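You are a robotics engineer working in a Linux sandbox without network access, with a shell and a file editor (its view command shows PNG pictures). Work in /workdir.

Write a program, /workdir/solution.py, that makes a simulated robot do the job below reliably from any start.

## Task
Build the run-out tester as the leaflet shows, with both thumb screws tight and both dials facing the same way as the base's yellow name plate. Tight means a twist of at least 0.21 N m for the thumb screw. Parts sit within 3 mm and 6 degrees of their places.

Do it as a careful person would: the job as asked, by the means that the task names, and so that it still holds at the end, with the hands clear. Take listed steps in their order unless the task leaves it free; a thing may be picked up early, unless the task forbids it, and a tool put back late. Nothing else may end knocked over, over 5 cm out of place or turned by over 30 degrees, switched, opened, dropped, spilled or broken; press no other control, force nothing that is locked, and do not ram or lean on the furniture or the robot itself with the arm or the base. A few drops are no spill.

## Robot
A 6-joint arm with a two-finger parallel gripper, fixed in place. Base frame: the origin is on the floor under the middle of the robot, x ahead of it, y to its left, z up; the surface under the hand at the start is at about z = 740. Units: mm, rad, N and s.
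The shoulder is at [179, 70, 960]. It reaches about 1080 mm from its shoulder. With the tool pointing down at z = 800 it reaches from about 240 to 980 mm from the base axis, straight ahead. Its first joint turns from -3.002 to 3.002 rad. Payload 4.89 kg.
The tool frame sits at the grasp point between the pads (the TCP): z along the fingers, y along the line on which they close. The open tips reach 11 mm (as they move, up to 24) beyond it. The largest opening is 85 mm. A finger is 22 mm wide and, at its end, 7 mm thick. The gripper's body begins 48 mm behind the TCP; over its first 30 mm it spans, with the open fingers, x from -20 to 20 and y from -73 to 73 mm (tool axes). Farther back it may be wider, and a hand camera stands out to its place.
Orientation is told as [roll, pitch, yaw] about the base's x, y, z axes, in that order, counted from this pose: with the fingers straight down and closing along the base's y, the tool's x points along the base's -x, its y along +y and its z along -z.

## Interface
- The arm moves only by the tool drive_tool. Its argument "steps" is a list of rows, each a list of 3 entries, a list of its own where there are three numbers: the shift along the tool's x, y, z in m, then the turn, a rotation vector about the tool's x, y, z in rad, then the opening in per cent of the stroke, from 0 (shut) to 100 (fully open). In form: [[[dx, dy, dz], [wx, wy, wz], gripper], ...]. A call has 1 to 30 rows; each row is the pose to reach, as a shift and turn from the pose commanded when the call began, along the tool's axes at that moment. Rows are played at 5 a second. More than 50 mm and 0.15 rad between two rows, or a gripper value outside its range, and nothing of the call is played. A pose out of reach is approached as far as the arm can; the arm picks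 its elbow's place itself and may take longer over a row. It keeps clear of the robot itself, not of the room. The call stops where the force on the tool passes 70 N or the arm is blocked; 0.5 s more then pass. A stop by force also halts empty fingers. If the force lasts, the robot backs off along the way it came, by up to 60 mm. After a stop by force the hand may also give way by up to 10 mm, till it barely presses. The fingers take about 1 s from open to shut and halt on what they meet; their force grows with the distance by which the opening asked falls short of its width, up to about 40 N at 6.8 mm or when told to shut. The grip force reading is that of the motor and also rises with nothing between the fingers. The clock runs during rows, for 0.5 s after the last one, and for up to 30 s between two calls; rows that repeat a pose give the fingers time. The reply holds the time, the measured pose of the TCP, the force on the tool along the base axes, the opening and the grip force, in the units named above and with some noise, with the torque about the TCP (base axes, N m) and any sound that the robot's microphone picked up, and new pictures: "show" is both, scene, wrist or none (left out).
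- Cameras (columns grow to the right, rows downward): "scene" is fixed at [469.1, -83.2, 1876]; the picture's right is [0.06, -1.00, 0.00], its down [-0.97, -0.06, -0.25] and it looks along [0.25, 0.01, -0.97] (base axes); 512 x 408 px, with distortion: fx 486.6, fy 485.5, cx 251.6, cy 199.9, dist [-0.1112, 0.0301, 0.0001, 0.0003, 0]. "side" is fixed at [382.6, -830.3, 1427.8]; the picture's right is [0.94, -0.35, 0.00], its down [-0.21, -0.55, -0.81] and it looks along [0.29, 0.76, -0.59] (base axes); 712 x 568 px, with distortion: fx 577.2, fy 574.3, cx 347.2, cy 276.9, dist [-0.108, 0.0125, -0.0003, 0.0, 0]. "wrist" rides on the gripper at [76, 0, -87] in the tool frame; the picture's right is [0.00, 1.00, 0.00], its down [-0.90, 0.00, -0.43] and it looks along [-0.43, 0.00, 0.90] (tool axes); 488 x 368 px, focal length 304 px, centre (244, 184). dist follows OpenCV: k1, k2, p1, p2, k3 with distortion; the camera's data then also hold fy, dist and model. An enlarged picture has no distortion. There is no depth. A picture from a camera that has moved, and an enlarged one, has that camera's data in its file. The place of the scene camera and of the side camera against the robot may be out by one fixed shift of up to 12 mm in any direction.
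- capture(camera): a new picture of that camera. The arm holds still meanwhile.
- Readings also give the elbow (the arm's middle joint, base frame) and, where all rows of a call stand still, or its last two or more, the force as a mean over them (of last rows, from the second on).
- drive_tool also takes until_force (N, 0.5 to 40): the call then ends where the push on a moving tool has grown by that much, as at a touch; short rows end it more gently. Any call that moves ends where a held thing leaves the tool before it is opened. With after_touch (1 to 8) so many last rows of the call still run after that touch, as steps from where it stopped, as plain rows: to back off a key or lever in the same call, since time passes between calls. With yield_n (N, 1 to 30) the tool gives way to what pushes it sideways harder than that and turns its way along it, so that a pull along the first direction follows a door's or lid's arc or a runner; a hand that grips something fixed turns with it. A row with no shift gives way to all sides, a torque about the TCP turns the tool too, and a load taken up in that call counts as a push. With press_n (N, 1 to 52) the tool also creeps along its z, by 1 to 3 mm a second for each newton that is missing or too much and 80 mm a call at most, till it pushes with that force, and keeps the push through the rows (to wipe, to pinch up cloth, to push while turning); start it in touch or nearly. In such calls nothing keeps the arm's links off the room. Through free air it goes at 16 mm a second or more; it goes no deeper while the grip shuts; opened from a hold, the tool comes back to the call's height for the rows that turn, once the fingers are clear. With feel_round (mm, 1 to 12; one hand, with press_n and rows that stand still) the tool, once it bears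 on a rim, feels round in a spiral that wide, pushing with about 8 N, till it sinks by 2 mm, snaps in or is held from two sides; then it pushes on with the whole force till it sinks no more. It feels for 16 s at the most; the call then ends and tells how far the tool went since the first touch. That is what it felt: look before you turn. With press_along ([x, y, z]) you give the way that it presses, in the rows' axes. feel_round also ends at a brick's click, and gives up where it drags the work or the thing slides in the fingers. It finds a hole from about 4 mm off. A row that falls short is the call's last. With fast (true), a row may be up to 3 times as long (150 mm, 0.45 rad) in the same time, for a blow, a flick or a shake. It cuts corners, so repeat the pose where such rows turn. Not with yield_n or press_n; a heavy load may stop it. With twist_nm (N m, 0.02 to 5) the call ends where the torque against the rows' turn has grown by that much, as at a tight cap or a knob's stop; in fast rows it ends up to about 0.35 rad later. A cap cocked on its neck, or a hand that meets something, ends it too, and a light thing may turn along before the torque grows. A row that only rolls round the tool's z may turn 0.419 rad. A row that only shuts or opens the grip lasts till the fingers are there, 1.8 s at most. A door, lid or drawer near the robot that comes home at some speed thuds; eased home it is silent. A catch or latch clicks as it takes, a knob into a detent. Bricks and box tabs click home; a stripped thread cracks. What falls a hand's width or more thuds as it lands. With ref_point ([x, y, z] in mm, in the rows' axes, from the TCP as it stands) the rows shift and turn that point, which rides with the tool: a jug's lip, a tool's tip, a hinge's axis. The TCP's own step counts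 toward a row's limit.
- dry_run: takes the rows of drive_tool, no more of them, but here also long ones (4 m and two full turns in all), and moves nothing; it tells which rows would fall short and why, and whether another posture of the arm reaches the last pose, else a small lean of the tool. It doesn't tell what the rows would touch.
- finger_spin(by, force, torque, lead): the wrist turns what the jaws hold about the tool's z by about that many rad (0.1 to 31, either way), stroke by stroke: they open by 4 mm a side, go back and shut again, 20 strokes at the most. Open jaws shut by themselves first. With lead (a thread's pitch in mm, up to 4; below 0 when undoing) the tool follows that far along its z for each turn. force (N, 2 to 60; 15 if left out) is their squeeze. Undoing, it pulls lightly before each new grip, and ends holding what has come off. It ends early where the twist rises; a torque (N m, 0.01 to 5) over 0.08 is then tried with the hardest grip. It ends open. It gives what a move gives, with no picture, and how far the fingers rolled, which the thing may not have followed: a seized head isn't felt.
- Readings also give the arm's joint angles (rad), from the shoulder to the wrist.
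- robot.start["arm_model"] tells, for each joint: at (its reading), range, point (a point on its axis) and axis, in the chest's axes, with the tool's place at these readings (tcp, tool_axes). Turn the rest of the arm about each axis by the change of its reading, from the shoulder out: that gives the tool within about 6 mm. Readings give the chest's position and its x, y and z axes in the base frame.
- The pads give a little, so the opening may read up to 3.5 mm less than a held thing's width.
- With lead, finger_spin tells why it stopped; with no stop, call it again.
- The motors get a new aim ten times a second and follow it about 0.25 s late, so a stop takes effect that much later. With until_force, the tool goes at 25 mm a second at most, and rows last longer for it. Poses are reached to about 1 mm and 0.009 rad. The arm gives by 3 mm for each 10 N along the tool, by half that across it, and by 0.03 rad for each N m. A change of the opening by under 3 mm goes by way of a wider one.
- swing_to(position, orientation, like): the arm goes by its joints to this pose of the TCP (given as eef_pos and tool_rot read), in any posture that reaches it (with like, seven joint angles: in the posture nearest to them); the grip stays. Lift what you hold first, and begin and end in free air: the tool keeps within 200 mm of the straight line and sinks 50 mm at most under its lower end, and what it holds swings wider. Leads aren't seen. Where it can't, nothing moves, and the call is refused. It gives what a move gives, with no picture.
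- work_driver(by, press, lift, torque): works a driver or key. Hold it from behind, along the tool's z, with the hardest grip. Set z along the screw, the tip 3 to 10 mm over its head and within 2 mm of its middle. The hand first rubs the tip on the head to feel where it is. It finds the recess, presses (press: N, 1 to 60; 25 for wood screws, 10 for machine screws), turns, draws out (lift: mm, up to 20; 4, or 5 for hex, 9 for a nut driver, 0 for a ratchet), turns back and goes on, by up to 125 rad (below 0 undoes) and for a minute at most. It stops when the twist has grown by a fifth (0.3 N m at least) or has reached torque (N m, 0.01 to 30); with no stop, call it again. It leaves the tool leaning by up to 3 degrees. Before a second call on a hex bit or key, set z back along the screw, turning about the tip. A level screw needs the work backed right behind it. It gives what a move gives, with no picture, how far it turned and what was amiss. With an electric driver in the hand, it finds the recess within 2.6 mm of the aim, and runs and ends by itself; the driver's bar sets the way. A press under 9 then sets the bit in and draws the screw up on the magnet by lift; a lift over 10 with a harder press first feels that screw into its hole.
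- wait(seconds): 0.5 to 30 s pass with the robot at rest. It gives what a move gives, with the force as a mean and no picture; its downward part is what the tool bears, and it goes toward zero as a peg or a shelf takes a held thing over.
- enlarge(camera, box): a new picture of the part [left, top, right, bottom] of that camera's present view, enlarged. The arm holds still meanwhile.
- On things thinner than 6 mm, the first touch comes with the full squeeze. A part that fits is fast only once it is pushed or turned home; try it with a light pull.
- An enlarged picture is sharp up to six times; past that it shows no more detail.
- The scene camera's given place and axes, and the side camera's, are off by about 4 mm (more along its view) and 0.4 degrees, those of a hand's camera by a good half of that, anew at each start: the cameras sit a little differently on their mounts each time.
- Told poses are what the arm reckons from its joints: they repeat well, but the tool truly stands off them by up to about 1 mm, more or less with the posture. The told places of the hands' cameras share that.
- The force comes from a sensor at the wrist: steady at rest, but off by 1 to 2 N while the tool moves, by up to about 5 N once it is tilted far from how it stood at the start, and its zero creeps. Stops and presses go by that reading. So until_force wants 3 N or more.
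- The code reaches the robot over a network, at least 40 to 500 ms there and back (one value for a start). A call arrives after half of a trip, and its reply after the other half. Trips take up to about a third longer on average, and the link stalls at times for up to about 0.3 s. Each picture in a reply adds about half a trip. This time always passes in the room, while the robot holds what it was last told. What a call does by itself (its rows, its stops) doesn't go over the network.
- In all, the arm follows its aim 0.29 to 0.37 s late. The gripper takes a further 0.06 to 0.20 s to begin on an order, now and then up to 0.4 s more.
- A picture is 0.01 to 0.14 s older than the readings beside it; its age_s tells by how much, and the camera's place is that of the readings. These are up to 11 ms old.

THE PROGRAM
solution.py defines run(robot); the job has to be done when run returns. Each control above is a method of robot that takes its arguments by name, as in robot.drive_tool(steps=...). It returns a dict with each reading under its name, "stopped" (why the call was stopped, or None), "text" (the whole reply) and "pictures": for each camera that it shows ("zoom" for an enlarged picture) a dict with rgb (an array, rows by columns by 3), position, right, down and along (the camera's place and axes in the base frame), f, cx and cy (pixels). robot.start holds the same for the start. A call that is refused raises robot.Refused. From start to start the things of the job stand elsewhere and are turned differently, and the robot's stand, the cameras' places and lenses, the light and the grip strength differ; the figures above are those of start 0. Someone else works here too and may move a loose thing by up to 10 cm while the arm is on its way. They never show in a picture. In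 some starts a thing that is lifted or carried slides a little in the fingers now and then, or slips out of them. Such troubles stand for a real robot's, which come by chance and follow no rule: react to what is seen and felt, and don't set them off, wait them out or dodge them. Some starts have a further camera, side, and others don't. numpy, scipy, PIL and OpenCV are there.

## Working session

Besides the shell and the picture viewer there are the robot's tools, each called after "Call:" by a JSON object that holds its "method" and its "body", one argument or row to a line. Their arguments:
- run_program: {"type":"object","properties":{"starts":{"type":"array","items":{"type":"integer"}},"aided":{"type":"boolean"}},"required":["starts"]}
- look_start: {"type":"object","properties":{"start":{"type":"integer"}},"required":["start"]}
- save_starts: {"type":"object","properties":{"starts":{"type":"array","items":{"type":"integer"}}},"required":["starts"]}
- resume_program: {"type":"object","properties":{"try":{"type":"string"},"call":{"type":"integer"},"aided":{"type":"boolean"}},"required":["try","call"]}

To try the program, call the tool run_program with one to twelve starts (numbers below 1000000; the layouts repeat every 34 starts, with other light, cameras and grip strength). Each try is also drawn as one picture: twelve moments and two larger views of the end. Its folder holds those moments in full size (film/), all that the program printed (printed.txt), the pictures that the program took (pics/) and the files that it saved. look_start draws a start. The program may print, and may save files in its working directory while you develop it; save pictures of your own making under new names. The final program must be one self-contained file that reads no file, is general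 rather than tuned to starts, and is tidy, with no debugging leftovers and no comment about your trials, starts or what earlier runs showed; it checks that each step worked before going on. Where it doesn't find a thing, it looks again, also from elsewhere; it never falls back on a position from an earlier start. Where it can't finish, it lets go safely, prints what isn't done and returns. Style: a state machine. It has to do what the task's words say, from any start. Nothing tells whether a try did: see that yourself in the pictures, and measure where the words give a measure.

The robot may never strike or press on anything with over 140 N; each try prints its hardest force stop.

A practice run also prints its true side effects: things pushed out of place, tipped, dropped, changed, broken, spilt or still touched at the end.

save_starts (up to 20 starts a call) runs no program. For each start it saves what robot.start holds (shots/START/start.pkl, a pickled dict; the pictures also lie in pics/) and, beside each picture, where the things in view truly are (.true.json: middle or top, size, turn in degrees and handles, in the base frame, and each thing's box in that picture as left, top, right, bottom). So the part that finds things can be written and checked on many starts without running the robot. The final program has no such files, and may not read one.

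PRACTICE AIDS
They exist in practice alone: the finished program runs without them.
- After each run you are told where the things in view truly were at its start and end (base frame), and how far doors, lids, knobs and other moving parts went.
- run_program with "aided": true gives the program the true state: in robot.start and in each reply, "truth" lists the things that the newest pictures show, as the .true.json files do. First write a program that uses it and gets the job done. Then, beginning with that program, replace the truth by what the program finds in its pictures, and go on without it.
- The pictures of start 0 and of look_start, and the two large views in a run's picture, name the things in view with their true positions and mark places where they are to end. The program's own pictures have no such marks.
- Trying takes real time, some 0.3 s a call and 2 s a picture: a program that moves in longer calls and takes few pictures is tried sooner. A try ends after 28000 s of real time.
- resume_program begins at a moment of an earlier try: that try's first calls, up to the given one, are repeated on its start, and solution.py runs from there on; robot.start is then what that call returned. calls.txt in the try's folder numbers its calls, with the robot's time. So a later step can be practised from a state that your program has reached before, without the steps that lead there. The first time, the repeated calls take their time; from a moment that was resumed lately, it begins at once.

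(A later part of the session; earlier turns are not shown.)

Call:
{"method": "run_program", "body": {
  "starts": [45,48,51,53,54,55,58],
  "aided": false
}}

```text
start 45: the program ran to its end; ended at 2345 s after 766 calls; force stops 0; side effects: none; picture: runs/023_start45/film.png
truly, at the start (base frame, mm): tester base middle [713.0, -77.0, 753.0], turned -91.0 degrees; steel dowel middle [741.0, 322.0, 756.0], turned 93.0 degrees; steel dowel middle [874.0, 320.0, 756.0], turned -9.0 degrees; steel dowel middle [796.0, 85.0, 756.0], turned -59.0 degrees; steel dowel middle [833.0, 346.0, 756.0], turned -147.0 degrees; brass end stop middle [649.0, 322.0, 769.0], turned -154.0 degrees; vee block middle [894.0, 180.0, 757.0], turned -119.0 degrees; vee block middle [679.0, 151.0, 757.0], turned -87.0 degrees; test bar middle [549.0, -112.0, 746.0], turned -99.0 degrees; bridge pillar middle [508.0, -291.0, 776.0], turned 172.0 degrees; bridge pillar middle [568.0, -464.0, 776.0], turned 129.0 degrees; tester bridge middle [862.0, -81.0, 746.0], turned -86.0 degrees; clamp collar middle [726.0, -355.0, 746.0], turned 38.0 degrees; clamp collar middle [745.0, -511.0, 746.0], turned 119.0 degrees; brass stem bush middle [556.0, -240.0, 750.0], turned -40.0 degrees; brass stem bush middle [998.0, -388.0, 750.0], turned 87.0 degrees
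truly, at the end (base frame, mm): tester base middle [713.0, -78.0, 753.0], turned -91.0 degrees; steel dowel middle [734.0, -12.0, 769.0], turned 92.0 degrees; steel dowel middle [694.0, -11.0, 769.0], turned -24.0 degrees; steel dowel middle [692.0, -143.0, 769.0], turned 168.0 degrees; steel dowel middle [732.0, -144.0, 769.0], turned 169.0 degrees; brass end stop middle [715.0, 19.0, 782.0], turned 96.0 degrees; vee block middle [713.0, -144.0, 784.0], turned -91.0 degrees; vee block middle [715.0, -12.0, 784.0], turned -91.0 degrees; test bar middle [714.0, -78.0, 799.0], turned -91.0 degrees; bridge pillar middle [715.0, 54.0, 797.0], turned 171.0 degrees; bridge pillar middle [711.0, -210.0, 797.0], turned 155.0 degrees; tester bridge middle [713.0, -78.0, 833.0], turned -91.0 degrees; clamp collar middle [711.0, -210.0, 841.0], turned -15.0 degrees; clamp collar middle [714.0, 54.0, 841.0], turned 43.0 degrees; brass stem bush middle [714.0, -40.0, 838.0], turned -51.0 degrees; brass stem bush middle [713.0, -116.0, 838.0], turned 25.0 degrees
dowel: it slipped out
dowel: its pose is not clear
dowel: it does not go in
dowel: it does not go in
vee block: the grip failed
bush: it slipped out
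bush: it slipped out
The run-out tester is built.

start 48: the program ran to its end; ended at 1554 s after 491 calls; force stops 0; side effects: none; picture: runs/023_start48/film.png
truly, at the start (base frame, mm): tester base middle [614.0, 11.0, 753.0], turned 178.0 degrees; steel dowel middle [816.0, 133.0, 756.0], turned -98.0 degrees; steel dowel middle [619.0, 248.0, 756.0], turned -23.0 degrees; steel dowel middle [808.0, 440.0, 756.0], turned 91.0 degrees; steel dowel middle [927.0, 315.0, 756.0], turned -39.0 degrees; brass end stop middle [927.0, 250.0, 769.0], turned 27.0 degrees; vee block middle [681.0, 261.0, 757.0], turned -92.0 degrees; vee block middle [682.0, 365.0, 757.0], turned 22.0 degrees; test bar middle [926.0, -85.0, 758.0], turned -91.0 degrees; bridge pillar middle [990.0, -313.0, 776.0], turned 116.0 degrees; bridge pillar middle [858.0, -478.0, 776.0], turned -83.0 degrees; tester bridge middle [929.0, -16.0, 746.0], turned -87.0 degrees; clamp collar middle [575.0, -338.0, 746.0], turned -157.0 degrees; clamp collar middle [608.0, -408.0, 746.0], turned 162.0 degrees; brass stem bush middle [761.0, -513.0, 750.0], turned 95.0 degrees; brass stem bush middle [573.0, -246.0, 750.0], turned -132.0 degrees
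truly, at the end (base frame, mm): tester base middle [614.0, 11.0, 753.0], turned 178.0 degrees; steel dowel middle [680.0, -12.0, 769.0], turned -110.0 degrees; steel dowel middle [681.0, 28.0, 769.0], turned -42.0 degrees; steel dowel middle [550.0, 33.0, 769.0], turned 59.0 degrees; steel dowel middle [548.0, -7.0, 769.0], turned -71.0 degrees; brass end stop middle [712.0, 7.0, 782.0], turned 15.0 degrees; vee block middle [681.0, 8.0, 784.0], turned 178.0 degrees; vee block middle [549.0, 13.0, 784.0], turned -2.0 degrees; test bar middle [614.0, 11.0, 799.0], turned -2.0 degrees; bridge pillar middle [746.0, 5.0, 797.0], turned 125.0 degrees; bridge pillar middle [482.0, 16.0, 797.0], turned -18.0 degrees; tester bridge middle [614.0, 11.0, 833.0], turned -2.0 degrees; clamp collar middle [747.0, 5.0, 841.0], turned -108.0 degrees; clamp collar middle [483.0, 16.0, 841.0], turned -150.0 degrees; brass stem bush middle [577.0, 12.0, 838.0], turned 142.0 degrees; brass stem bush middle [653.0, 9.0, 838.0], turned -114.0 degrees
thumb screw: it has to be pushed clear
The run-out tester is built.

start 51: the program ran to its end; ended at 1555 s after 500 calls; force stops 0; side effects: none; picture: runs/023_start51/film.png
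truly, at the start (base frame, mm): tester base middle [696.0, 92.0, 753.0], turned -85.0 degrees; steel dowel middle [624.0, 287.0, 756.0], turned 64.0 degrees; steel dowel middle [791.0, 185.0, 756.0], turned 113.0 degrees; steel dowel middle [894.0, 256.0, 756.0], turned 141.0 degrees; steel dowel middle [708.0, 452.0, 756.0], turned 3.0 degrees; brass end stop middle [671.0, 299.0, 769.0], turned 118.0 degrees; vee block middle [435.0, 225.0, 757.0], turned -168.0 degrees; vee block middle [962.0, 344.0, 757.0], turned 155.0 degrees; test bar middle [881.0, 115.0, 758.0], turned 80.0 degrees; bridge pillar middle [744.0, -359.0, 776.0], turned -12.0 degrees; bridge pillar middle [938.0, -210.0, 776.0], turned 171.0 degrees; tester bridge middle [876.0, 48.0, 746.0], turned -92.0 degrees; clamp collar middle [551.0, -225.0, 746.0], turned -4.0 degrees; clamp collar middle [578.0, -321.0, 746.0], turned -61.0 degrees; brass stem bush middle [578.0, -55.0, 750.0], turned -17.0 degrees; brass stem bush middle [966.0, -293.0, 750.0], turned 85.0 degrees
truly, at the end (base frame, mm): tester base middle [696.0, 92.0, 753.0], turned -85.0 degrees; steel dowel middle [671.0, 156.0, 769.0], turned 55.0 degrees; steel dowel middle [710.0, 160.0, 769.0], turned 117.0 degrees; steel dowel middle [721.0, 28.0, 769.0], turned 127.0 degrees; steel dowel middle [681.0, 25.0, 769.0], turned -32.0 degrees; brass end stop middle [688.0, 189.0, 782.0], turned -162.0 degrees; vee block middle [691.0, 158.0, 784.0], turned 95.0 degrees; vee block middle [702.0, 27.0, 784.0], turned 95.0 degrees; test bar middle [696.0, 91.0, 799.0], turned -85.0 degrees; bridge pillar middle [706.0, -39.0, 797.0], turned 14.0 degrees; bridge pillar middle [685.0, 224.0, 797.0], turned -123.0 degrees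; tester bridge middle [696.0, 92.0, 833.0], turned -85.0 degrees; clamp collar middle [685.0, 224.0, 841.0], turned 131.0 degrees; clamp collar middle [707.0, -40.0, 841.0], turned -101.0 degrees; brass stem bush middle [693.0, 129.0, 838.0], turned -33.0 degrees; brass stem bush middle [700.0, 54.0, 838.0], turned -160.0 degrees
thumb screw: it has to be pushed clear
The run-out tester is built.

start 53: the program ran to its end; ended at 1553 s after 509 calls; force stops 0; side effects: none; picture: runs/023_start53/film.png
truly, at the start (base frame, mm): tester base middle [739.0, 2.0, 753.0], turned -90.0 degrees; steel dowel middle [608.0, 233.0, 756.0], turned 5.0 degrees; steel dowel middle [778.0, 420.0, 756.0], turned -124.0 degrees; steel dowel middle [922.0, 310.0, 756.0], turned -91.0 degrees; steel dowel middle [955.0, 132.0, 746.0], turned 95.0 degrees; brass end stop middle [736.0, 438.0, 769.0], turned 34.0 degrees; vee block middle [604.0, -33.0, 757.0], turned 134.0 degrees; vee block middle [988.0, 319.0, 757.0], turned -16.0 degrees; test bar middle [881.0, 116.0, 746.0], turned 101.0 degrees; bridge pillar middle [590.0, 64.0, 776.0], turned 14.0 degrees; bridge pillar middle [621.0, -401.0, 776.0], turned -148.0 degrees; tester bridge middle [921.0, -9.0, 746.0], turned -91.0 degrees; clamp collar middle [622.0, -125.0, 746.0], turned 139.0 degrees; clamp collar middle [807.0, -397.0, 746.0], turned 43.0 degrees; brass stem bush middle [829.0, -146.0, 750.0], turned 139.0 degrees; brass stem bush middle [848.0, -497.0, 750.0], turned 83.0 degrees
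truly, at the end (base frame, mm): tester base middle [739.0, 2.0, 753.0], turned -90.0 degrees; steel dowel middle [759.0, 68.0, 769.0], turned -15.0 degrees; steel dowel middle [759.0, -64.0, 769.0], turned -166.0 degrees; steel dowel middle [719.0, 68.0, 769.0], turned -101.0 degrees; steel dowel middle [719.0, -64.0, 769.0], turned 124.0 degrees; brass end stop middle [739.0, 99.0, 782.0], turned -75.0 degrees; vee block middle [739.0, 68.0, 784.0], turned 90.0 degrees; vee block middle [739.0, -64.0, 784.0], turned -90.0 degrees; test bar middle [739.0, 2.0, 799.0], turned 90.0 degrees; bridge pillar middle [738.0, 133.0, 797.0], turned -25.0 degrees; bridge pillar middle [740.0, -130.0, 797.0], turned -125.0 degrees; tester bridge middle [740.0, 1.0, 833.0], turned -90.0 degrees; clamp collar middle [738.0, 134.0, 841.0], turned 79.0 degrees; clamp collar middle [740.0, -131.0, 841.0], turned -36.0 degrees; brass stem bush middle [740.0, 39.0, 838.0], turned 140.0 degrees; brass stem bush middle [740.0, -37.0, 838.0], turned 85.0 degrees
The run-out tester is built.

start 54: the program ran to its end; ended at 1770 s after 555 calls; force stops 0; side effects: none; picture: runs/023_start54/film.png
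truly, at the start (base frame, mm): tester base middle [676.0, -68.0, 753.0], turned -85.0 degrees; steel dowel middle [864.0, 211.0, 756.0], turned 28.0 degrees; steel dowel middle [948.0, 149.0, 756.0], turned -64.0 degrees; steel dowel middle [797.0, 335.0, 756.0], turned -112.0 degrees; steel dowel middle [583.0, -61.0, 756.0], turned -78.0 degrees; brass end stop middle [666.0, 289.0, 769.0], turned 52.0 degrees; vee block middle [647.0, 200.0, 757.0], turned -54.0 degrees; vee block middle [804.0, 62.0, 757.0], turned 41.0 degrees; test bar middle [790.0, -89.0, 760.0], turned -96.0 degrees; bridge pillar middle [491.0, -187.0, 776.0], turned -16.0 degrees; bridge pillar middle [943.0, -502.0, 776.0], turned 179.0 degrees; tester bridge middle [866.0, -72.0, 746.0], turned -89.0 degrees; clamp collar middle [677.0, -330.0, 746.0], turned 110.0 degrees; clamp collar middle [536.0, -315.0, 746.0], turned -94.0 degrees; brass stem bush middle [506.0, -541.0, 750.0], turned -144.0 degrees; brass stem bush middle [777.0, -408.0, 750.0], turned 23.0 degrees
truly, at the end (base frame, mm): tester base middle [676.0, -68.0, 753.0], turned -85.0 degrees; steel dowel middle [702.0, -132.0, 769.0], turned -8.0 degrees; steel dowel middle [662.0, -136.0, 769.0], turned 12.0 degrees; steel dowel middle [651.0, -4.0, 769.0], turned -138.0 degrees; steel dowel middle [691.0, -1.0, 769.0], turned -68.0 degrees; brass end stop middle [668.0, 28.0, 782.0], turned -43.0 degrees; vee block middle [671.0, -3.0, 784.0], turned -85.0 degrees; vee block middle [682.0, -135.0, 784.0], turned 95.0 degrees; test bar middle [677.0, -70.0, 799.0], turned -85.0 degrees; bridge pillar middle [664.0, 63.0, 797.0], turned -22.0 degrees; bridge pillar middle [689.0, -200.0, 797.0], turned 179.0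 degrees; tester bridge middle [677.0, -69.0, 833.0], turned -85.0 degrees; clamp collar middle [664.0, 63.0, 841.0], turned 64.0 degrees; clamp collar middle [689.0, -200.0, 841.0], turned -129.0 degrees; brass stem bush middle [681.0, -107.0, 838.0], turned 91.0 degrees; brass stem bush middle [673.0, -31.0, 838.0], turned -22.0 degrees
dowel: the orange pin is in the way
bush: it slipped out
The run-out tester is built.

start 55: the program ran to its end; ended at 1865 s after 598 calls; force stops 0; side effects: none; picture: runs/023_start55/film.png
truly, at the start (base frame, mm): tester base middle [629.0, -219.0, 753.0], turned -172.0 degrees; steel dowel middle [945.0, 302.0, 756.0], turned -80.0 degrees; steel dowel middle [841.0, -2.0, 756.0], turned -28.0 degrees; steel dowel middle [909.0, -77.0, 768.0], turned 8.0 degrees; steel dowel middle [737.0, 200.0, 756.0], turned -113.0 degrees; brass end stop middle [978.0, 236.0, 769.0], turned 51.0 degrees; vee block middle [619.0, 137.0, 757.0], turned 30.0 degrees; vee block middle [1004.0, 297.0, 757.0], turned 123.0 degrees; test bar middle [727.0, 19.0, 746.0], turned -33.0 degrees; bridge pillar middle [725.0, -478.0, 776.0], turned 58.0 degrees; bridge pillar middle [760.0, -361.0, 776.0], turned 19.0 degrees; tester bridge middle [912.0, -84.0, 746.0], turned -94.0 degrees; clamp collar middle [655.0, -483.0, 746.0], turned 72.0 degrees; clamp collar middle [555.0, -342.0, 746.0], turned 143.0 degrees; brass stem bush middle [803.0, -508.0, 750.0], turned 0.0 degrees; brass stem bush middle [822.0, -600.0, 750.0], turned -20.0 degrees
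truly, at the end (base frame, mm): tester base middle [629.0, -219.0, 753.0], turned -172.0 degrees; steel dowel middle [692.0, -190.0, 769.0], turned -143.0 degrees; steel dowel middle [567.0, -248.0, 769.0], turned 11.0 degrees; steel dowel middle [561.0, -209.0, 769.0], turned -11.0 degrees; steel dowel middle [698.0, -230.0, 769.0], turned -156.0 degrees; brass end stop middle [726.0, -206.0, 782.0], turned 46.0 degrees; vee block middle [696.0, -210.0, 784.0], turned 8.0 degrees; vee block middle [565.0, -229.0, 784.0], turned 8.0 degrees; test bar middle [629.0, -220.0, 799.0], turned 8.0 degrees; bridge pillar middle [499.0, -238.0, 797.0], turned 65.0 degrees; bridge pillar middle [760.0, -201.0, 797.0], turned 39.0 degrees; tester bridge middle [630.0, -219.0, 833.0], turned 8.0 degrees; clamp collar middle [761.0, -201.0, 841.0], turned 132.0 degrees; clamp collar middle [499.0, -238.0, 841.0], turned 116.0 degrees; brass stem bush middle [668.0, -215.0, 838.0], turned 50.0 degrees; brass stem bush middle [593.0, -225.0, 838.0], turned 143.0 degrees
bush: the grip failed
bush: it is not where it was
bush: it slipped out
The run-out tester is built.

start 58: the program ran to its end; ended at 1807 s after 535 calls; force stops 0; side effects: none; picture: runs/023_start58/film.png
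truly, at the start (base frame, mm): tester base middle [647.0, -42.0, 753.0], turned -90.0 degrees; steel dowel middle [787.0, 239.0, 756.0], turned -20.0 degrees; steel dowel middle [845.0, 327.0, 756.0], turned 37.0 degrees; steel dowel middle [547.0, 257.0, 756.0], turned -177.0 degrees; steel dowel middle [865.0, 217.0, 756.0], turned 16.0 degrees; brass end stop middle [577.0, 151.0, 769.0], turned 105.0 degrees; vee block middle [547.0, 213.0, 757.0], turned 100.0 degrees; vee block middle [858.0, 411.0, 757.0], turned -27.0 degrees; test bar middle [505.0, -135.0, 746.0], turned 133.0 degrees; bridge pillar middle [708.0, -266.0, 776.0], turned 39.0 degrees; bridge pillar middle [746.0, -158.0, 776.0], turned 169.0 degrees; tester bridge middle [802.0, -48.0, 746.0], turned -88.0 degrees; clamp collar middle [579.0, -421.0, 746.0], turned 8.0 degrees; clamp collar middle [663.0, -389.0, 746.0], turned 110.0 degrees; brass stem bush middle [459.0, -311.0, 750.0], turned 77.0 degrees; brass stem bush middle [794.0, -498.0, 750.0], turned 140.0 degrees
truly, at the end (base frame, mm): tester base middle [647.0, -42.0, 753.0], turned -90.0 degrees; steel dowel middle [628.0, -108.0, 769.0], turned -7.0 degrees; steel dowel middle [668.0, -108.0, 769.0], turned 0.0 degrees; steel dowel middle [667.0, 24.0, 769.0], turned 114.0 degrees; steel dowel middle [627.0, 24.0, 769.0], turned -1.0 degrees; brass end stop middle [647.0, 55.0, 782.0], turned 16.0 degrees; vee block middle [647.0, 24.0, 784.0], turned 90.0 degrees; vee block middle [648.0, -108.0, 784.0], turned -90.0 degrees; test bar middle [648.0, -43.0, 799.0], turned 90.0 degrees; bridge pillar middle [648.0, -175.0, 797.0], turned 39.0 degrees; bridge pillar middle [647.0, 89.0, 797.0], turned 148.0 degrees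; tester bridge middle [648.0, -43.0, 833.0], turned -90.0 degrees; clamp collar middle [648.0, -175.0, 841.0], turned -36.0 degrees; clamp collar middle [647.0, 90.0, 841.0], turned 62.0 degrees; brass stem bush middle [648.0, -5.0, 838.0], turned 84.0 degrees; brass stem bush middle [649.0, -81.0, 838.0], turned 149.0 degrees
bush: it slipped out
The run-out tester is built.
```

```bash
cd /workdir; for s in 45 48 51 53 54 55 58; do python3 dev/brief.py 023_start$s | grep -E "####|bush|dial|!!" | sed 's/INS z.* chk/INS.. chk/' | cut -c1-230; done
```

```text
##### 023_start45
look 0:dowel dowel #45 r358 l0.79 f0.78 l0.78 cost1.67 t0 p0.79(-0.5,-0.4) c0.63 c0.63 !!it slipped out PEE chk0.25 z768.7
look 0:dowel dowel #96 r652 l0.29 f0.40 l0.29 two0.12 !!its pose is not clear
look 0:dowel dowel #140 r830 l0.71 f0.75 l0.80 cost1.69 t0 p0.74(0.5,-0.3) c0.58 c0.57 hand0.70(0.2,-0.1,-0.1;-0.1) a0.42(0.1,0.3) INS.. chk0.69 z769.8
look 1:dowel dowel #180 r995 l0.73 f0.77 l0.73 cost1.65 t0 p0.74(0.3,-0.5) c0.55 c0.56 hand0.73(0.2,-0.1,-0.2;-0.1) a0.73(-0.2,0.2) INS.. chk0.62 z769.1
look 4:vee block vee block #277 r1310 l0.83 f0.65 l0.83 cost0.00 t0 p0.75(-0.1,0.1) !!the grip failed
look 16:bush bush #552 r3256 l0.82 f0.86 l0.81 cost3.76 t0 p0.73(0.2,-0.2) c0.62 c0.64 hand0.72(0.1,-0.1,-0.2;-0.1) a0.77(-0.2,-0.2) INS.. chk0.70 z837.3
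look 17:bush bush #571 r3322 l0.69 f0.83 l0.69 cost8.31 t38 ASIDE p0.70(0.1,0.5) hand0.49(-0.1,0.0,0.2;1.6) PUT
look 17:bush bush #586 r3360 l0.71 f0.83 l0.71 cost3.76 t0 p0.70(0.3,-0.4) {stopped in row 10: the held thing left the tool; the commanded pose is now the measured one} !!it slipped out PEE chk0.18 z833.5
survey 17:bush  #598 r3384 SEA
look 17:bush bush #623 r3425 l0.53 f0.70 l0.53 cost8.56 t38 ASIDE p0.73(0.2,-0.2) {stopped in row 6: the held thing left the tool; the commanded pose is now the measured one} !!it slipped out
survey 17:bush  #633 r3464 SEA
look 17:bush bush #658 r3501 l0.50 f0.76 l0.75 cost27.27 t45 ASIDE p0.67(1.0,-1.0) hand0.59(0.5,0.1,-0.3;0.3) PUT
look 17:bush bush #673 r3550 l0.51 f0.69 l0.55 cost8.54 t38 ASIDE p0.76(0.5,-0.6) hand0.79(0.2,-0.1,0.1;0.5) PUT
look 17:bush bush #688 r3587 l0.71 f0.82 l0.71 cost3.76 t0 p0.70(0.6,-0.7) c0.64 c0.65 hand0.68(0.2,-0.1,-0.2;-0.2) a0.71(0.1,0.1) INS.. chk0.72 z837.8
look 18:dial dial #707 r3663 l0.68 f0.71 l0.68 two0.61 cost3.28 t52 p0.64(0.7,0.1) c0.00 c0.00 hand0.64(-1.2,1.3,-1.4;-0.1) a0.67(0.9,0.6) INS.. chk0.72 z858.0
look 19:dial dial #733 r3797 l0.84 f0.81 l0.84 two0.52 cost3.15 t60 p0.59(0.2,0.9) c0.59 c0.60 hand0.71(-0.2,-0.9,-0.6;0.6) a0.66(0.7,0.4) INS.. chk0.66 z857.3
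inspec 19:dial dial #760 r3960 chk0.73 z857.9
finish 18:dial dial #764 r3971
##### 023_start48
nudge 14:thumb screw thumb screw #324 r1744 !!it has to be pushed clear
look 16:bush bush #396 r2563 l0.80 f0.84 l0.80 cost3.75 t0 p0.70(0.1,-0.3) c0.68 c0.68 hand0.70(0.1,-0.2,-0.3;0.3) a0.60(-0.3,0.5) INS.. chk0.73 z838.6
look 17:bush bush #415 r2642 l0.77 f0.85 l0.77 cost3.74 t0 p0.74(-0.0,0.4) c0.67 c0.67 hand0.66(0.0,-0.2,-0.5;-0.0) a0.65(0.1,-0.2) INS.. chk0.70 z838.3
look 18:dial dial #434 r2724 l0.52 f0.80 l0.79 two0.75 cost3.24 t53 p0.66(0.1,0.4) c0.00 c0.00 hand0.72(0.3,-0.3,0.7;0.0) a0.68(0.1,-1.1) INS.. chk0.77 z857.2
look 19:dial dial #459 r2870 l0.55 f0.68 l0.55 two0.65 cost5.91 t45 p0.70(0.3,-0.3) c0.27 c0.27 hand0.72(0.2,-0.3,0.2;-0.2) a0.67(0.3,-0.8) INS.. chk0.75 z857.2
inspec 19:dial dial #486 r3042 chk0.75 z857.1
finish 18:dial dial #490 r3053
##### 023_start51
nudge 14:thumb screw thumb screw #334 r1840 !!it has to be pushed clear
look 16:bush bush #406 r2680 l0.79 f0.86 l0.79 cost3.77 t0 p0.70(0.3,-0.1) c0.62 c0.62 hand0.69(0.2,-0.0,-0.3;-0.1) a0.72(0.1,0.2) INS.. chk0.75 z838.3
look 17:bush bush #425 r2816 l0.60 f0.72 l0.59 cost5.67 t15 p0.73(-0.3,0.1) c0.63 c0.63 hand0.68(0.3,-0.1,-0.1;0.5) a0.67(-0.0,0.7) INS.. chk0.76 z837.7
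look 18:dial dial #444 r2986 l0.67 l0.66 two0.52 cost5.06 t38 p0.80(0.5,0.2) c0.00 c0.00 hand0.65(0.3,-0.1,0.3;0.4) a0.68(0.7,0.0) INS.. chk0.59 z857.2
look 19:dial dial #469 r3114 l0.66 f0.73 l0.66 two0.72 cost5.15 t38 p0.76(0.2,-0.4) c0.00 c0.00 hand0.63(0.2,-0.0,0.4;0.6) a0.67(0.3,-0.1) INS.. chk0.65 z856.4
inspec 19:dial dial #494 r3222 chk0.67 z856.9
finish 18:dial dial #498 r3231
##### 023_start53
look 16:bush bush #397 r2512 l0.73 f0.81 l0.73 cost3.78 t0 p0.77(0.1,-0.2) c0.62 c0.63 hand0.70(0.2,-0.1,-0.1;0.0) a0.80(0.7,-0.1) INS.. chk0.77 z838.5
look 17:bush bush #416 r2597 l0.61 f0.76 l0.60 cost5.21 t8 p0.74(-0.2,-0.6) c0.60 c0.60 hand0.76(0.4,-0.1,-0.1;-0.0) a0.75(-0.1,-0.5) INS.. chk0.79 z837.9
look 18:dial dial #435 r2680 l0.62 f0.68 l0.63 two0.63 cost4.35 t30 p0.70(-0.3,-0.1) c0.00 c0.00 hand0.60(0.2,-0.1,0.2;0.1) a0.67(0.4,-0.5) INS.. chk0.73 z856.7
look 19:dial dial #460 r2840 l0.61 f0.70 l0.60 two0.60 cost9.54 t30 ASIDE p0.69(-0.5,0.3) hand0.76(0.3,-0.1,0.7;0.6) PUT
look 19:dial dial #477 r2906 l0.59 f0.66 l0.60 two0.64 cost3.06 t60 p0.60(-0.0,0.2) c0.65 c0.64 hand0.72(-0.0,-0.2,0.5;0.3) a0.63(0.6,0.0) INS.. chk0.72 z857.0
inspec 19:dial dial #504 r3049 chk0.70 z856.7
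finish 18:dial dial #508 r3060
##### 023_start54
look 2:dowel dowel #69 r426 l0.82 f0.82 l0.82 !!the orange pin is in the way cost4.93 t0
look 16:bush bush #384 r2537 l0.65 f0.73 l0.66 cost3.77 t0 p0.75(0.6,-0.5) c0.64 c0.65 hand0.75(0.3,-0.2,-0.0;0.1) a0.79(0.1,-0.2) INS.. chk0.78 z838.3
look 17:bush bush #403 r2623 l0.86 f0.88 l0.86 cost3.75 t0 p0.77(0.0,-0.3) {stopped in row 10: the held thing left the tool; the commanded pose is now the measured one} !!it slipped out PEE chk0.23 z830.8
survey 17:bush  #415 r2657 SEA
look 17:bush bush #432 r2699 l0.52 f0.78 l0.87 cost27.27 t45 ASIDE p0.73(-0.3,0.2) hand0.63(0.5,-0.1,-0.1;-0.4) PUT
look 17:bush bush #447 r2751 l0.20 f0.72 l0.64 cost6.69 t14 ASIDE p0.71(-0.6,0.5) hand0.76(0.0,-0.1,-0.0;-1.1) PUT
look 17:bush bush #462 r2793 l0.72 f0.78 l0.72 cost3.75 t0 p0.72(-0.1,0.0) c0.70 c0.69 hand0.78(0.9,-0.1,1.5;0.1) a0.73(-0.2,0.0) INS.. chk0.78 z838.5
look 18:dial dial #481 r2883 l0.66 f0.69 l0.65 two0.70 cost3.86 t45 p0.68(0.1,-0.1) c0.00 c0.00 hand0.78(0.1,-0.2,0.4;-0.3) a0.66(-0.4,-0.0) INS.. chk0.76 z856.9
look 19:dial dial #506 r3016 l0.65 f0.70 l0.65 two0.69 cost4.36 t0 ASIDE p0.64(-0.3,-0.5) hand0.67(-0.2,-0.1,0.1;0.5) PUT
look 19:dial dial #524 r3080 l0.59 f0.64 l0.61 two0.63 cost2.91 t60 p0.67(0.0,0.2) c0.62 c0.61 hand0.73(0.2,-0.1,0.5;0.2) a0.68(1.4,-0.4) INS.. chk0.71 z856.2
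inspec 19:dial dial #549 r3185 chk0.76 z857.0
finish 18:dial dial #553 r3194
##### 023_start55
look 16:bush bush #377 r2687 l0.57 f0.76 l0.58 cost4.03 t0 p0.72(0.2,0.1) !!the grip failed
look 16:bush bush #387 r2715 l0.00 !!it is not where it was
survey 16:bush  #389 r2720 SEA
look 16:bush bush #414 r2777 l0.78 f0.85 l0.78 cost4.84 t7 p0.71(0.7,-0.0) c0.69 c0.69 hand0.66(0.1,0.1,-0.8;0.1) a0.57(0.7,0.4) INS.. chk0.76 z837.9
look 17:bush bush #434 r2931 l0.78 f0.87 l0.78 cost6.09 t15 p0.70(0.8,-0.4) {stopped in row 10: the held thing left the tool; the commanded pose is now the measured one} !!it slipped out PEE chk0.18 z834.3
survey 17:bush  #446 r2963 SEA
look 17:bush bush #470 r3013 l0.47 f0.69 l0.48 two0.53 cost25.10 t20 ASIDE p0.60(0.0,0.4) hand0.62(0.1,0.2,-0.1;0.0) PUT
look 17:bush bush #488 r3084 l0.49 f0.69 l0.50 two0.55 cost8.64 t38 ASIDE p0.72(0.6,0.1) hand0.75(0.2,0.1,0.0;0.6) PUT
look 17:bush bush #505 r3131 l0.75 f0.78 l0.75 cost3.75 t0 p0.70(1.0,-0.2) c0.58 c0.58 hand0.67(0.3,0.1,0.4;0.2) a0.67(-0.6,-0.0) INS.. chk0.76 z838.8
look 18:dial dial #524 r3189 l0.72 f0.77 l0.72 two0.67 cost2.84 t60 p0.62(-0.0,0.7) c0.44 c0.43 hand0.71(-0.0,0.2,0.2;-0.0) a0.58(0.5,-0.9) INS.. chk0.72 z857.5
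look 19:dial dial #549 r3320 l0.69 f0.75 l0.68 two0.56 cost7.89 t15 ASIDE p0.64(0.4,0.4) hand0.62(0.2,0.1,-0.1;-0.3) PUT
look 19:dial dial #566 r3372 l0.62 f0.69 l0.62 two0.60 cost3.73 t45 p0.60(-0.2,0.2) c0.00 c0.00 hand0.48(1.3,0.0,2.6;0.7) a0.64(0.1,1.0) INS.. chk0.77 z856.8
inspec 19:dial dial #592 r3501 chk0.76 z857.2
finish 18:dial dial #596 r3512
##### 023_start58
look 16:bush bush #384 r2896 l0.73 f0.80 l0.73 cost3.76 t0 p0.74(0.3,-0.5) {stopped in row 9: the held thing left the tool; the commanded pose is now the measured one} !!it slipped out PEE chk0.18 z831.5
survey 16:bush  #397 r2933 SEA
look 16:bush bush #424 r3002 l0.74 f0.81 l0.74 cost3.76 t0 p0.74(0.2,-0.1) c0.62 c0.65 hand0.71(0.1,-0.2,-0.2;0.0) a0.79(-0.6,-0.6) INS.. chk0.80 z838.1
look 17:bush bush #443 r3087 l0.63 f0.77 l0.63 cost3.82 t0 p0.71(-0.2,-0.2) c0.66 c0.68 hand0.70(0.2,-0.1,-0.4;0.3) a0.74(0.0,0.0) INS.. chk0.79 z837.8
look 18:dial dial #462 r3162 l0.72 l0.73 two0.73 cost0.11 t0 p0.70(-0.1,-0.3) c0.59 c0.60 hand0.71(-0.3,-0.1,0.1;-0.1) a0.57(0.9,-0.8) INS.. chk0.75 z857.2
look 19:dial dial #487 r3270 l0.66 f0.75 l0.66 two0.65 cost7.41 t0 ASIDE p0.68(-0.1,0.2) hand0.66(0.1,-0.2,-0.1;0.1) PUT
look 19:dial dial #504 r3325 l0.68 f0.70 l0.67 two0.66 cost4.02 t52 p0.62(0.3,-0.3) c0.32 c0.40 hand0.67(0.3,-0.2,0.1;-0.2) a0.70(0.4,-0.4) INS.. chk0.77 z857.2
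inspec 19:dial dial #530 r3428 chk0.71 z857.0
finish 18:dial dial #534 r3438
```

```bash
cd /workdir; ls runs/023_start45 runs/023_start45/film; for s in 45 48 51 53 54 55 58; do echo $s; grep -E "finge" runs/023_start$s/log.txt | grep -v setback | cut -c1-330; done | head -50
```

```text
runs/023_start45:
calls.txt
film
film.png
fits.pkl
likely024.pkl
likely054.pkl
likely157.pkl
likely164.pkl
log.txt
pics
printed.txt
propped010_wel.pkl
propped022_wel.pkl
propped028_wel.pkl
propped032_wel.pkl
solution.py
states
views

runs/023_start45/film:
00_0s.png
01_50s.png
02_153s.png
03_232s.png
04_370s.png
05_545s.png
06_858s.png
07_1179s.png
08_1576s.png
09_1912s.png
10_2095s.png
11_2345s.png
45
   #492 finge 0 {'by': 31, 'force': 15, 'torque': 0.3, 'lead': 1.25} t1394 [715.2, 54.0, 882.4] F [0.1, -1.5, -1.6] T [0.22, -0.05, -0.02] w 44.50  ['fingers rolled: 18.326', 'strokes: 7']
   #493 finge 0 {'by': 31, 'force': 15, 'torque': 0.3, 'lead': 1.25} t1458 [714.7, 54.1, 881.0] F [-0.3, -1.2, -0.8] T [0.17, -0.1, -0.03] w 44.50  ['fingers rolled: 15.708', 'strokes: 6']
   #494 finge 0 {'by': 31, 'force': 15, 'torque': 0.3, 'lead': 1.25} t1497 [715.5, 54.2, 881.0] F [-0.1, -1.1, -1.2] T [0.16, -0.07, -0.02] w 44.50 the twist at the wrist rose to the torque asked for ['fingers rolled: 3.944', 'strokes: 4', 'stopped: the twist at the wrist rose to the torque asked for']
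   #530 finge 0 {'by': 31, 'force': 15, 'torque': 0.3, 'lead': 1.25} t1651 [710.6, -210.0, 881.6] F [-0.1, -1.4, -1.0] T [0.21, -0.07, -0.01] w 44.50  ['fingers rolled: 18.326', 'strokes: 7']
   #531 finge 0 {'by': 31, 'force': 15, 'torque': 0.3, 'lead': 1.25} t1716 [709.9, -210.1, 879.3] F [0.2, -0.9, -1.1] T [0.14, -0.01, -0.03] w 44.50  ['fingers rolled: 15.708', 'strokes: 6']
   #532 finge 0 {'by': 31, 'force': 15, 'torque': 0.3, 'lead': 1.25} t1753 [711.3, -210.0, 878.7] F [-0.4, -1.2, -1.7] T [0.18, -0.1, -0.05] w 44.50 the twist at the wrist rose to the torque asked for ['fingers rolled: 3.927', 'strokes: 4', 'stopped: the twist at the wrist rose to the torque asked for']
48
   #319 finge 0 {'by': 31, 'force': 15, 'torque': 0.3, 'lead': 1.25} t816 [746.2, 5.2, 882.0] F [-0.3, -0.6, 0.5] T [0.09, -0.06, -0.01] w 44.80  ['fingers rolled: 18.326', 'strokes: 7']
   #320 finge 0 {'by': 31, 'force': 15, 'torque': 0.3, 'lead': 1.25} t880 [745.2, 4.8, 879.6] F [-0.2, -0.9, 0.4] T [0.14, -0.05, 0.02] w 44.50  ['fingers rolled: 15.708', 'strokes: 6']
   #321 finge 0 {'by': 31, 'force': 15, 'torque': 0.3, 'lead': 1.25} t916 [746.1, 5.0, 880.0] F [-0.7, -0.6, 0.7] T [0.08, -0.09, 0.01] w 44.50 the twist at the wrist rose to the torque asked for ['fingers rolled: 3.997', 'strokes: 4', 'stopped: the twist at the wrist rose to the torque asked for']
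   #374 finge 0 {'by': 31, 'force': 15, 'torque': 0.3, 'lead': 1.25} t1144 [482.6, 15.8, 882.5] F [-0.5, -0.6, 0.7] T [0.09, -0.09, 0.01] w 44.50  ['fingers rolled: 18.5', 'strokes: 7']
   #375 finge 0 {'by': 31, 'force': 15, 'torque': 0.3, 'lead': 1.25} t1208 [482.3, 15.8, 880.6] F [-0.5, -1.1, 0.5] T [0.16, -0.06, 0.0] w 44.50  ['fingers rolled: 15.708', 'strokes: 6']
   #376 finge 0 {'by': 31, 'force': 15, 'torque': 0.3, 'lead': 1.25} t1243 [482.3, 15.6, 880.4] F [-0.3, -0.8, 0.9] T [0.13, -0.03, 0.0] w 44.50 the twist at the wrist rose to the torque asked for ['fingers rolled: 3.997', 'strokes: 4', 'stopped: the twist at the wrist rose to the torque asked for']
51
   #327 finge 0 {'by': 31, 'force': 15, 'torque': 0.3, 'lead': 1.25} t842 [685.5, 222.7, 881.1] F [-1.1, -0.6, -0.3] T [0.07, -0.16, -0.01] w 44.50  ['fingers rolled: 18.326', 'strokes: 7']
   #328 finge 0 {'by': 31, 'force': 15, 'torque': 0.3, 'lead': 1.25} t904 [685.3, 222.6, 878.5] F [-1.1, -0.9, 0.0] T [0.13, -0.15, 0.0] w 44.50  ['fingers rolled: 15.708', 'strokes: 6']
   #329 finge 0 {'by': 31, 'force': 15, 'torque': 0.3, 'lead': 1.25} t939 [685.3, 222.7, 878.0] F [-0.8, -0.9, 0.1] T [0.11, -0.12, 0.0] w 44.90 the twist at the wrist rose to the torque asked for ['fingers rolled: 3.997', 'strokes: 4', 'stopped: the twist at the wrist rose to the torque asked for']
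   #384 finge 0 {'by': 31, 'force': 15, 'torque': 0.3, 'lead': 1.25} t1168 [706.2, -39.9, 882.6] F [-0.9, -1.0, -0.1] T [0.15, -0.12, 0.0] w 44.50  ['fingers rolled: 18.326', 'strokes: 7']
   #385 finge 0 {'by': 31, 'force': 15, 'torque': 0.3, 'lead': 1.25} t1232 [706.0, -40.3, 880.6] F [-1.1, -0.9, -0.6] T [0.15, -0.15, 0.0] w 44.50  ['fingers rolled: 15.708', 'strokes: 6']
   #386 finge 0 {'by': 31, 'force': 15, 'torque': 0.3, 'lead': 1.25} t1266 [705.6, -40.1, 879.7] F [-0.8, 0.2, -0.5] T [-0.03, -0.1, 0.0] w 44.90 the twist at the wrist rose to the torque asked for ['fingers rolled: 3.997', 'strokes: 4', 'stopped: the twist at the wrist rose to the torque asked for']
53
   #347 finge 0 {'by': 31, 'force': 15, 'torque': 0.3, 'lead': 1.25} t879 [737.9, 133.7, 882.4] F [0.6, -0.4, 1.1] T [0.05, 0.11, -0.01] w 44.50  ['fingers rolled: 18.326', 'strokes: 7']
   #348 finge 0 {'by': 31, 'force': 15, 'torque': 0.3, 'lead': 1.25} t942 [738.1, 133.3, 879.5] F [0.8, -0.2, 0.6] T [0.01, 0.12, 0.01] w 44.50  ['fingers rolled: 15.708', 'strokes: 6']
   #349 finge 0 {'by': 31, 'force': 15, 'torque': 0.3, 'lead': 1.25} t978 [738.0, 133.4, 879.2] F [0.6, -0.6, 0.5] T [0.08, 0.1, 0.01] w 44.50 the twist at the wrist rose to the torque asked for ['fingers rolled: 3.997', 'strokes: 4', 'stopped: the twist at the wrist rose to the torque asked for']
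   #375 finge 0 {'by': 31, 'force': 15, 'torque': 0.3, 'lead': 1.25} t1098 [739.3, -130.2, 882.6] F [0.5, -0.7, 1.3] T [0.12, 0.09, 0.0] w 44.50  ['fingers rolled: 18.326', 'strokes: 7']
   #376 finge 0 {'by': 31, 'force': 15, 'torque': 0.3, 'lead': 1.25} t1162 [739.3, -130.5, 880.7] F [0.4, -0.1, 0.5] T [0.0, 0.09, 0.0] w 44.50  ['fingers rolled: 15.708', 'strokes: 6']
   #377 finge 0 {'by': 31, 'force': 15, 'torque': 0.3, 'lead': 1.25} t1198 [739.7, -130.3, 880.8] F [0.4, -0.3, 0.8] T [0.02, 0.08, -0.01] w 44.50 the twist at the wrist rose to the torque asked for ['fingers rolled: 3.997', 'strokes: 4', 'stopped: the twist at the wrist rose to the torque asked for']
54
   #334 finge 0 {'by': 31, 'force': 15, 'torque': 0.3, 'lead': 1.25} t917 [663.7, 63.3, 881.2] F [0.5, -0.1, -0.7] T [0.02, 0.06, -0.01] w 44.80  ['fingers rolled: 18.326', 'strokes: 7']
   #335 finge 0 {'by': 31, 'force': 15, 'torque': 0.3, 'lead': 1.25} t986 [663.9, 63.2, 880.1] F [0.5, -0.2, -0.5] T [0.03, 0.06, -0.01] w 44.80  ['fingers rolled: 15.708', 'strokes: 6']
   #336 finge 0 {'by': 31, 'force': 15, 'torque': 0.3, 'lead': 1.25} t1023 [664.1, 63.6, 879.8] F [0.3, -0.5, -0.3] T [0.06, 0.04, -0.02] w 44.50 the twist at the wrist rose to the torque asked for ['fingers rolled: 3.91', 'strokes: 4', 'stopped: the twist at the wrist rose to the torque asked for']
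   #362 finge 0 {'by': 31, 'force': 15, 'torque': 0.3, 'lead': 1.25} t1153 [688.1, -199.4, 882.4] F [0.3, -0.4, -0.8] T [0.06, 0.06, -0.01] w 44.50  ['fingers rolled: 18.326', 'strokes: 7']
   #363 finge 0 {'by': 31, 'force': 15, 'torque': 0.3, 'lead': 1.25} t1221 [688.0, -199.5, 881.0] F [0.3, -0.2, -0.8] T [0.04, 0.04, 0.0] w 44.50  ['fingers rolled: 15.708', 'strokes: 6']
   #364 finge 0 {'by': 31, 'force': 15, 'torque': 0.3, 'lead': 1.25} t1258 [688.3, -199.3, 881.0] F [0.7, -0.2, -0.9] T [0.03, 0.1, -0.02] w 44.80 the twist at the wrist rose to the torque asked for ['fingers rolled: 3.91', 'strokes: 4', 'stopped: the twist at the wrist rose to the torque asked for']
55
   #326 finge 0 {'by': 31, 'force': 15, 'torque': 0.3, 'lead': 1.25} t904 [760.0, -201.5, 882.2] F [-0.3, 0.0, 0.0] T [0.03, -0.04, -0.01] w 44.40  ['fingers rolled: 18.326', 'strokes: 7']
   #327 finge 0 {'by': 31, 'force': 15, 'torque': 0.3, 'lead': 1.25} t969 [759.6, -201.9, 880.0] F [-0.2, 0.4, -0.4] T [-0.04, -0.03, -0.03] w 44.40  ['fingers rolled: 15.708', 'strokes: 6']
   #328 finge 0 {'by': 31, 'force': 15, 'torque': 0.3, 'lead': 1.25} t1007 [759.8, -201.6, 879.9] F [-0.3, 0.1, -0.3] T [0.01, -0.05, -0.02] w 44.40 the twist at the wrist rose to the torque asked for ['fingers rolled: 4.451', 'strokes: 4', 'stopped: the twist at the wrist rose to the torque asked for']
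   #355 finge 0 {'by': 31, 'force': 15, 'torque': 0.3, 'lead': 1.25} t1143 [498.3, -238.2, 882.5] F [-0.3, 0.3, 0.1] T [-0.02, -0.04, -0.03] w 44.40  ['fingers rolled: 18.5', 'strokes: 7']
   #356 finge 0 {'by': 31, 'force': 15, 'torque': 0.3, 'lead': 1.25} t1210 [498.1, -237.8, 880.2] F [-0.1, -0.2, 0.0] T [0.06, 0.0, -0.01] w 44.40  ['fingers rolled: 15.708', 'strokes: 6']
   #357 finge 0 {'by': 31, 'force': 15, 'torque': 0.3, 'lead': 1.25} t1247 [498.7, -238.1, 879.7] F [-0.4, 0.2, -0.2] T [-0.01, -0.05, -0.03] w 44.40 the twist at the wrist rose to the torque asked for ['fingers rolled: 3.927', 'strokes: 4', 'stopped: the twist at the wrist rose to the torque asked for']
58
   #330 finge 0 {'by': 31, 'force': 15, 'torque': 0.3, 'lead': 1.25} t974 [647.2, 90.0, 883.4] F [-0.1, 0.3, 0.3] T [-0.04, -0.01, 0.01] w 44.40  ['fingers rolled: 18.326', 'strokes: 7']
   #331 finge 0 {'by': 31, 'force': 15, 'torque': 0.3, 'lead': 1.25} t1038 [646.4, 89.8, 881.2] F [-0.2, 0.2, 0.5] T [-0.02, -0.04, 0.02] w 44.40  ['fingers rolled: 15.708', 'strokes: 6']
   #332 finge 0 {'by': 31, 'force': 15, 'torque': 0.3, 'lead': 1.25} t1075 [646.7, 90.1, 880.8] F [0.1, 0.4, 0.4] T [-0.06, 0.01, 0.02] w 44.40 the twist at the wrist rose to the torque asked for ['fingers rolled: 4.032', 'strokes: 4', 'stopped: the twist at the wrist rose to the torque asked for']
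   #362 finge 0 {'by': 31, 'force': 15, 'torque': 0.3, 'lead': 1.25} t1228 [648.3, -173.6, 882.2] F [-0.1, 0.2, 0.4] T [-0.03, -0.02, 0.01] w 44.40  ['fingers rolled: 18.326', 'strokes: 7']
   #363 finge 0 {'by': 31, 'force': 15, 'torque': 0.3, 'lead': 1.25} t1295 [648.0, -174.3, 880.2] F [0.1, 0.7, 0.5] T [-0.09, 0.01, 0.0] w 44.40  ['fingers rolled: 15.708', 'strokes: 6']
   #364 finge 0 {'by': 31, 'force': 15, 'torque': 0.3, 'lead': 1.25} t1334 [648.2, -173.9, 880.0] F [-0.2, 0.8, -0.3] T [-0.12, -0.05, 0.0] w 44.40 the twist at the wrist rose to the torque asked for ['fingers rolled: 3.944', 'strokes: 4', 'stopped: the twist at the wrist rose to the torque asked for']
```

```bash
cd /workdir; for r in runs/01[5-9]_* runs/02*; do python3 dev/brief.py $(basename $r) 2>/dev/null | grep -E "slipped|turned in|grip failed" | sed -E 's/INS z.* chk/INS.. chk/; s/; the commanded pose is now the measured one//' | sed "s/^/$(basename $r) /" | cut -c1-220; done
```

```text
015_start1 look 11:collar collar #321 r1046 f0.78 l0.60 l0.60 cost5.63 t37 p0.68(-0.2,0.0) !!the grip failed
015_start6 look 13:thumb screw thumb screw #325 r1070 f0.57 l0.51 l0.51 cost1.80 t46 p0.34(0.6,1.4) {stopped in row 15: the held thing left the tool ['heard: thud']} !!it slipped out
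015_start6 look 17:bush bush #467 r2447 f0.75 l0.57 l0.57 cost3.81 t0 p0.73(0.4,-0.4) {stopped in row 8: the held thing left the tool} !!it slipped out
015_start6 look 17:bush bush #527 r2586 f0.77 l0.58 l0.58 cost3.81 t0 p0.64(0.4,-0.2) !!it has turned in the fingers SET {stopped in row 1: the held thing left the tool} !!it slipped out
015_start9 look 16:bush bush #401 r2415 f0.80 l0.67 l0.66 cost3.79 t0 p0.65(0.1,-0.0) !!the grip failed
015_start9 look 18:dial dial #654 r3934 f0.48 l0.42 l0.44 two0.36 cost5.48 t53 p0.30(0.5,0.0) {stopped in row 10: the held thing left the tool} !!it slipped out
016_start16 look 8:pillar pillar #275 r1075 f0.77 l0.66 l0.66 cost9.73 t53 ASIDE p0.69(0.2,0.5) {stopped in row 10: the held thing left the tool} !!it slipped out
016_start16 look 8:pillar pillar #302 r1126 f0.77 l0.67 l0.66 cost6.85 t52 ASIDE p0.61(0.0,0.1) {stopped in row 19: the held thing left the tool ['heard: thud']} !!it slipped out
016_start16 look 14:thumb screw thumb screw #455 r2081 f0.63 l0.43 l0.43 two0.49 cost5.57 t20 ASIDE p0.62(-0.2,-0.0) {stopped in row 10: the held thing left the tool} !!it slipped out
016_start9 look 4:vee block vee block #116 r417 f0.62 l0.64 l0.64 cost0.03 t0 p0.69(-0.4,-0.1) !!the grip failed
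016_start9 look 14:thumb screw dial aside #568 r2785 f0.73 l0.63 l0.63 cost1.69 t0 ASIDE p0.69(0.0,0.2) {stopped in row 10: the held thing left the tool} !!it slipped out
016_start9 look 14:thumb screw dial aside #901 r4499 l0.55 l0.56 cost4.92 t47 ASIDE p0.66(-0.5,0.3) {stopped in row 6: the held thing left the tool} !!it slipped out
018_start12 look 13:thumb screw thumb screw #347 r1106 f0.68 l0.58 l0.58 cost1.58 t46 p0.65(-0.2,-0.4) {stopped in row 23: the held thing left the tool} !!it slipped out
018_start12 look 16:bush bush #472 r2461 f0.77 l0.64 l0.63 cost3.75 t0 p0.72(0.5,-0.1) {stopped in row 10: the held thing left the tool} !!it slipped out
018_start14 look 13:thumb screw thumb screw #292 r967 f0.72 l0.66 l0.66 cost2.65 t39 p0.67(-0.2,-0.3) {stopped in row 9: the held thing left the tool} !!it slipped out
018_start14 look 14:thumb screw thumb screw #360 r1644 f0.72 l0.11 l0.62 two0.53 cost10.37 t20 ASIDE p0.63(0.3,0.3) {stopped in row 10: the held thing left the tool} !!it slipped out
018_start3 look 16:bush bush #401 r2417 f0.84 l0.75 l0.75 cost3.77 t0 p0.70(-0.0,-0.2) {stopped in row 15: the held thing left the tool} !!it slipped out
018_start3 look 16:bush bush #432 r2482 f0.73 l0.59 l0.60 two0.53 cost23.82 t8 ASIDE p0.61(0.5,-1.0) {stopped in row 25: the held thing left the tool ['heard: thud']} !!it slipped out
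020_start21 look 2:dowel dowel #76 r477 f0.75 l0.79 l0.79 cost1.81 t0 p0.84(0.3,0.4) c0.61 c0.61 {stopped in row 6: the held thing left the tool} !!it slipped out
020_start24 look 3:dowel dowel #175 r1058 f0.70 l0.74 l0.74 cost1.76 t0 p0.76(0.4,-0.2) c0.55 c0.56 {stopped in row 6: the held thing left the tool} !!it slipped out
020_start24 look 5:vee block vee block #270 r1402 f0.68 l0.79 l0.79 cost0.08 t7 p0.74(-0.2,0.3) {stopped in row 13: the held thing left the tool ['heard: thud']} !!it slipped out
020_start24 look 9:pillar pillar #409 r1970 f0.72 l0.55 l0.54 cost0.00 t0 p0.68(-0.2,-0.7) {stopped in row 10: the held thing left the tool} !!it slipped out
022_start27 look 1:dowel dowel #57 r381 f0.74 l0.71 l0.70 cost2.30 t15 p0.63(-0.3,0.2) {stopped in row 7: the held thing left the tool} !!it slipped out PEE chk0.23 z767.4
022_start27 look 10:bridge bridge #341 r1468 f0.71 l0.73 l0.73 cost0.21 t0 p0.67(-0.1,0.2) {stopped in row 10: the held thing left the tool} !!it slipped out PEE chk0.16 z831.3
022_start28 look 9:pillar pillar #261 r1165 f0.77 l0.71 l0.72 cost0.00 t0 p0.67(0.4,0.3) {stopped in row 10: the held thing left the tool} !!it slipped out PEE chk0.11 z795.4
022_start30 look 0:dowel dowel #42 r323 f0.70 l0.65 l0.64 cost2.75 t23 p0.52(-0.3,-0.4) !!it slipped out PEE chk0.21 z768.2
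022_start31 look 5:vee block vee block #168 r793 f0.61 l0.58 l0.57 cost0.48 t15 p0.63(-0.3,0.0) {stopped in row 10: the held thing left the tool ['heard: thud']} !!it slipped out PEE chk0.07 z782.4
022_start31 look 7:test bar test bar #275 r1247 f0.77 l0.03 l0.86 two0.80 cost5.38 t15 p0.65(0.0,0.4) c0.52 c0.50 !!it slipped out PEE chk0.14 z798.4
022_start32 look 3:dowel dowel #105 r613 f0.69 l0.64 l0.63 cost1.65 t0 p0.64(0.0,-0.3) {stopped in row 10: the held thing left the tool} !!it slipped out PEE chk0.21 z768.2
023_start45 look 0:dowel dowel #45 r358 l0.79 f0.78 l0.78 cost1.67 t0 p0.79(-0.5,-0.4) c0.63 c0.63 !!it slipped out PEE chk0.25 z768.7
023_start45 look 4:vee block vee block #277 r1310 l0.83 f0.65 l0.83 cost0.00 t0 p0.75(-0.1,0.1) !!the grip failed
023_start45 look 17:bush bush #586 r3360 l0.71 f0.83 l0.71 cost3.76 t0 p0.70(0.3,-0.4) {stopped in row 10: the held thing left the tool} !!it slipped out PEE chk0.18 z833.5
023_start45 look 17:bush bush #623 r3425 l0.53 f0.70 l0.53 cost8.56 t38 ASIDE p0.73(0.2,-0.2) {stopped in row 6: the held thing left the tool} !!it slipped out
023_start54 look 17:bush bush #403 r2623 l0.86 f0.88 l0.86 cost3.75 t0 p0.77(0.0,-0.3) {stopped in row 10: the held thing left the tool} !!it slipped out PEE chk0.23 z830.8
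023_start55 look 16:bush bush #377 r2687 l0.57 f0.76 l0.58 cost4.03 t0 p0.72(0.2,0.1) !!the grip failed
023_start55 look 17:bush bush #434 r2931 l0.78 f0.87 l0.78 cost6.09 t15 p0.70(0.8,-0.4) {stopped in row 10: the held thing left the tool} !!it slipped out PEE chk0.18 z834.3
023_start58 look 16:bush bush #384 r2896 l0.73 f0.80 l0.73 cost3.76 t0 p0.74(0.3,-0.5) {stopped in row 9: the held thing left the tool} !!it slipped out PEE chk0.18 z831.5
```

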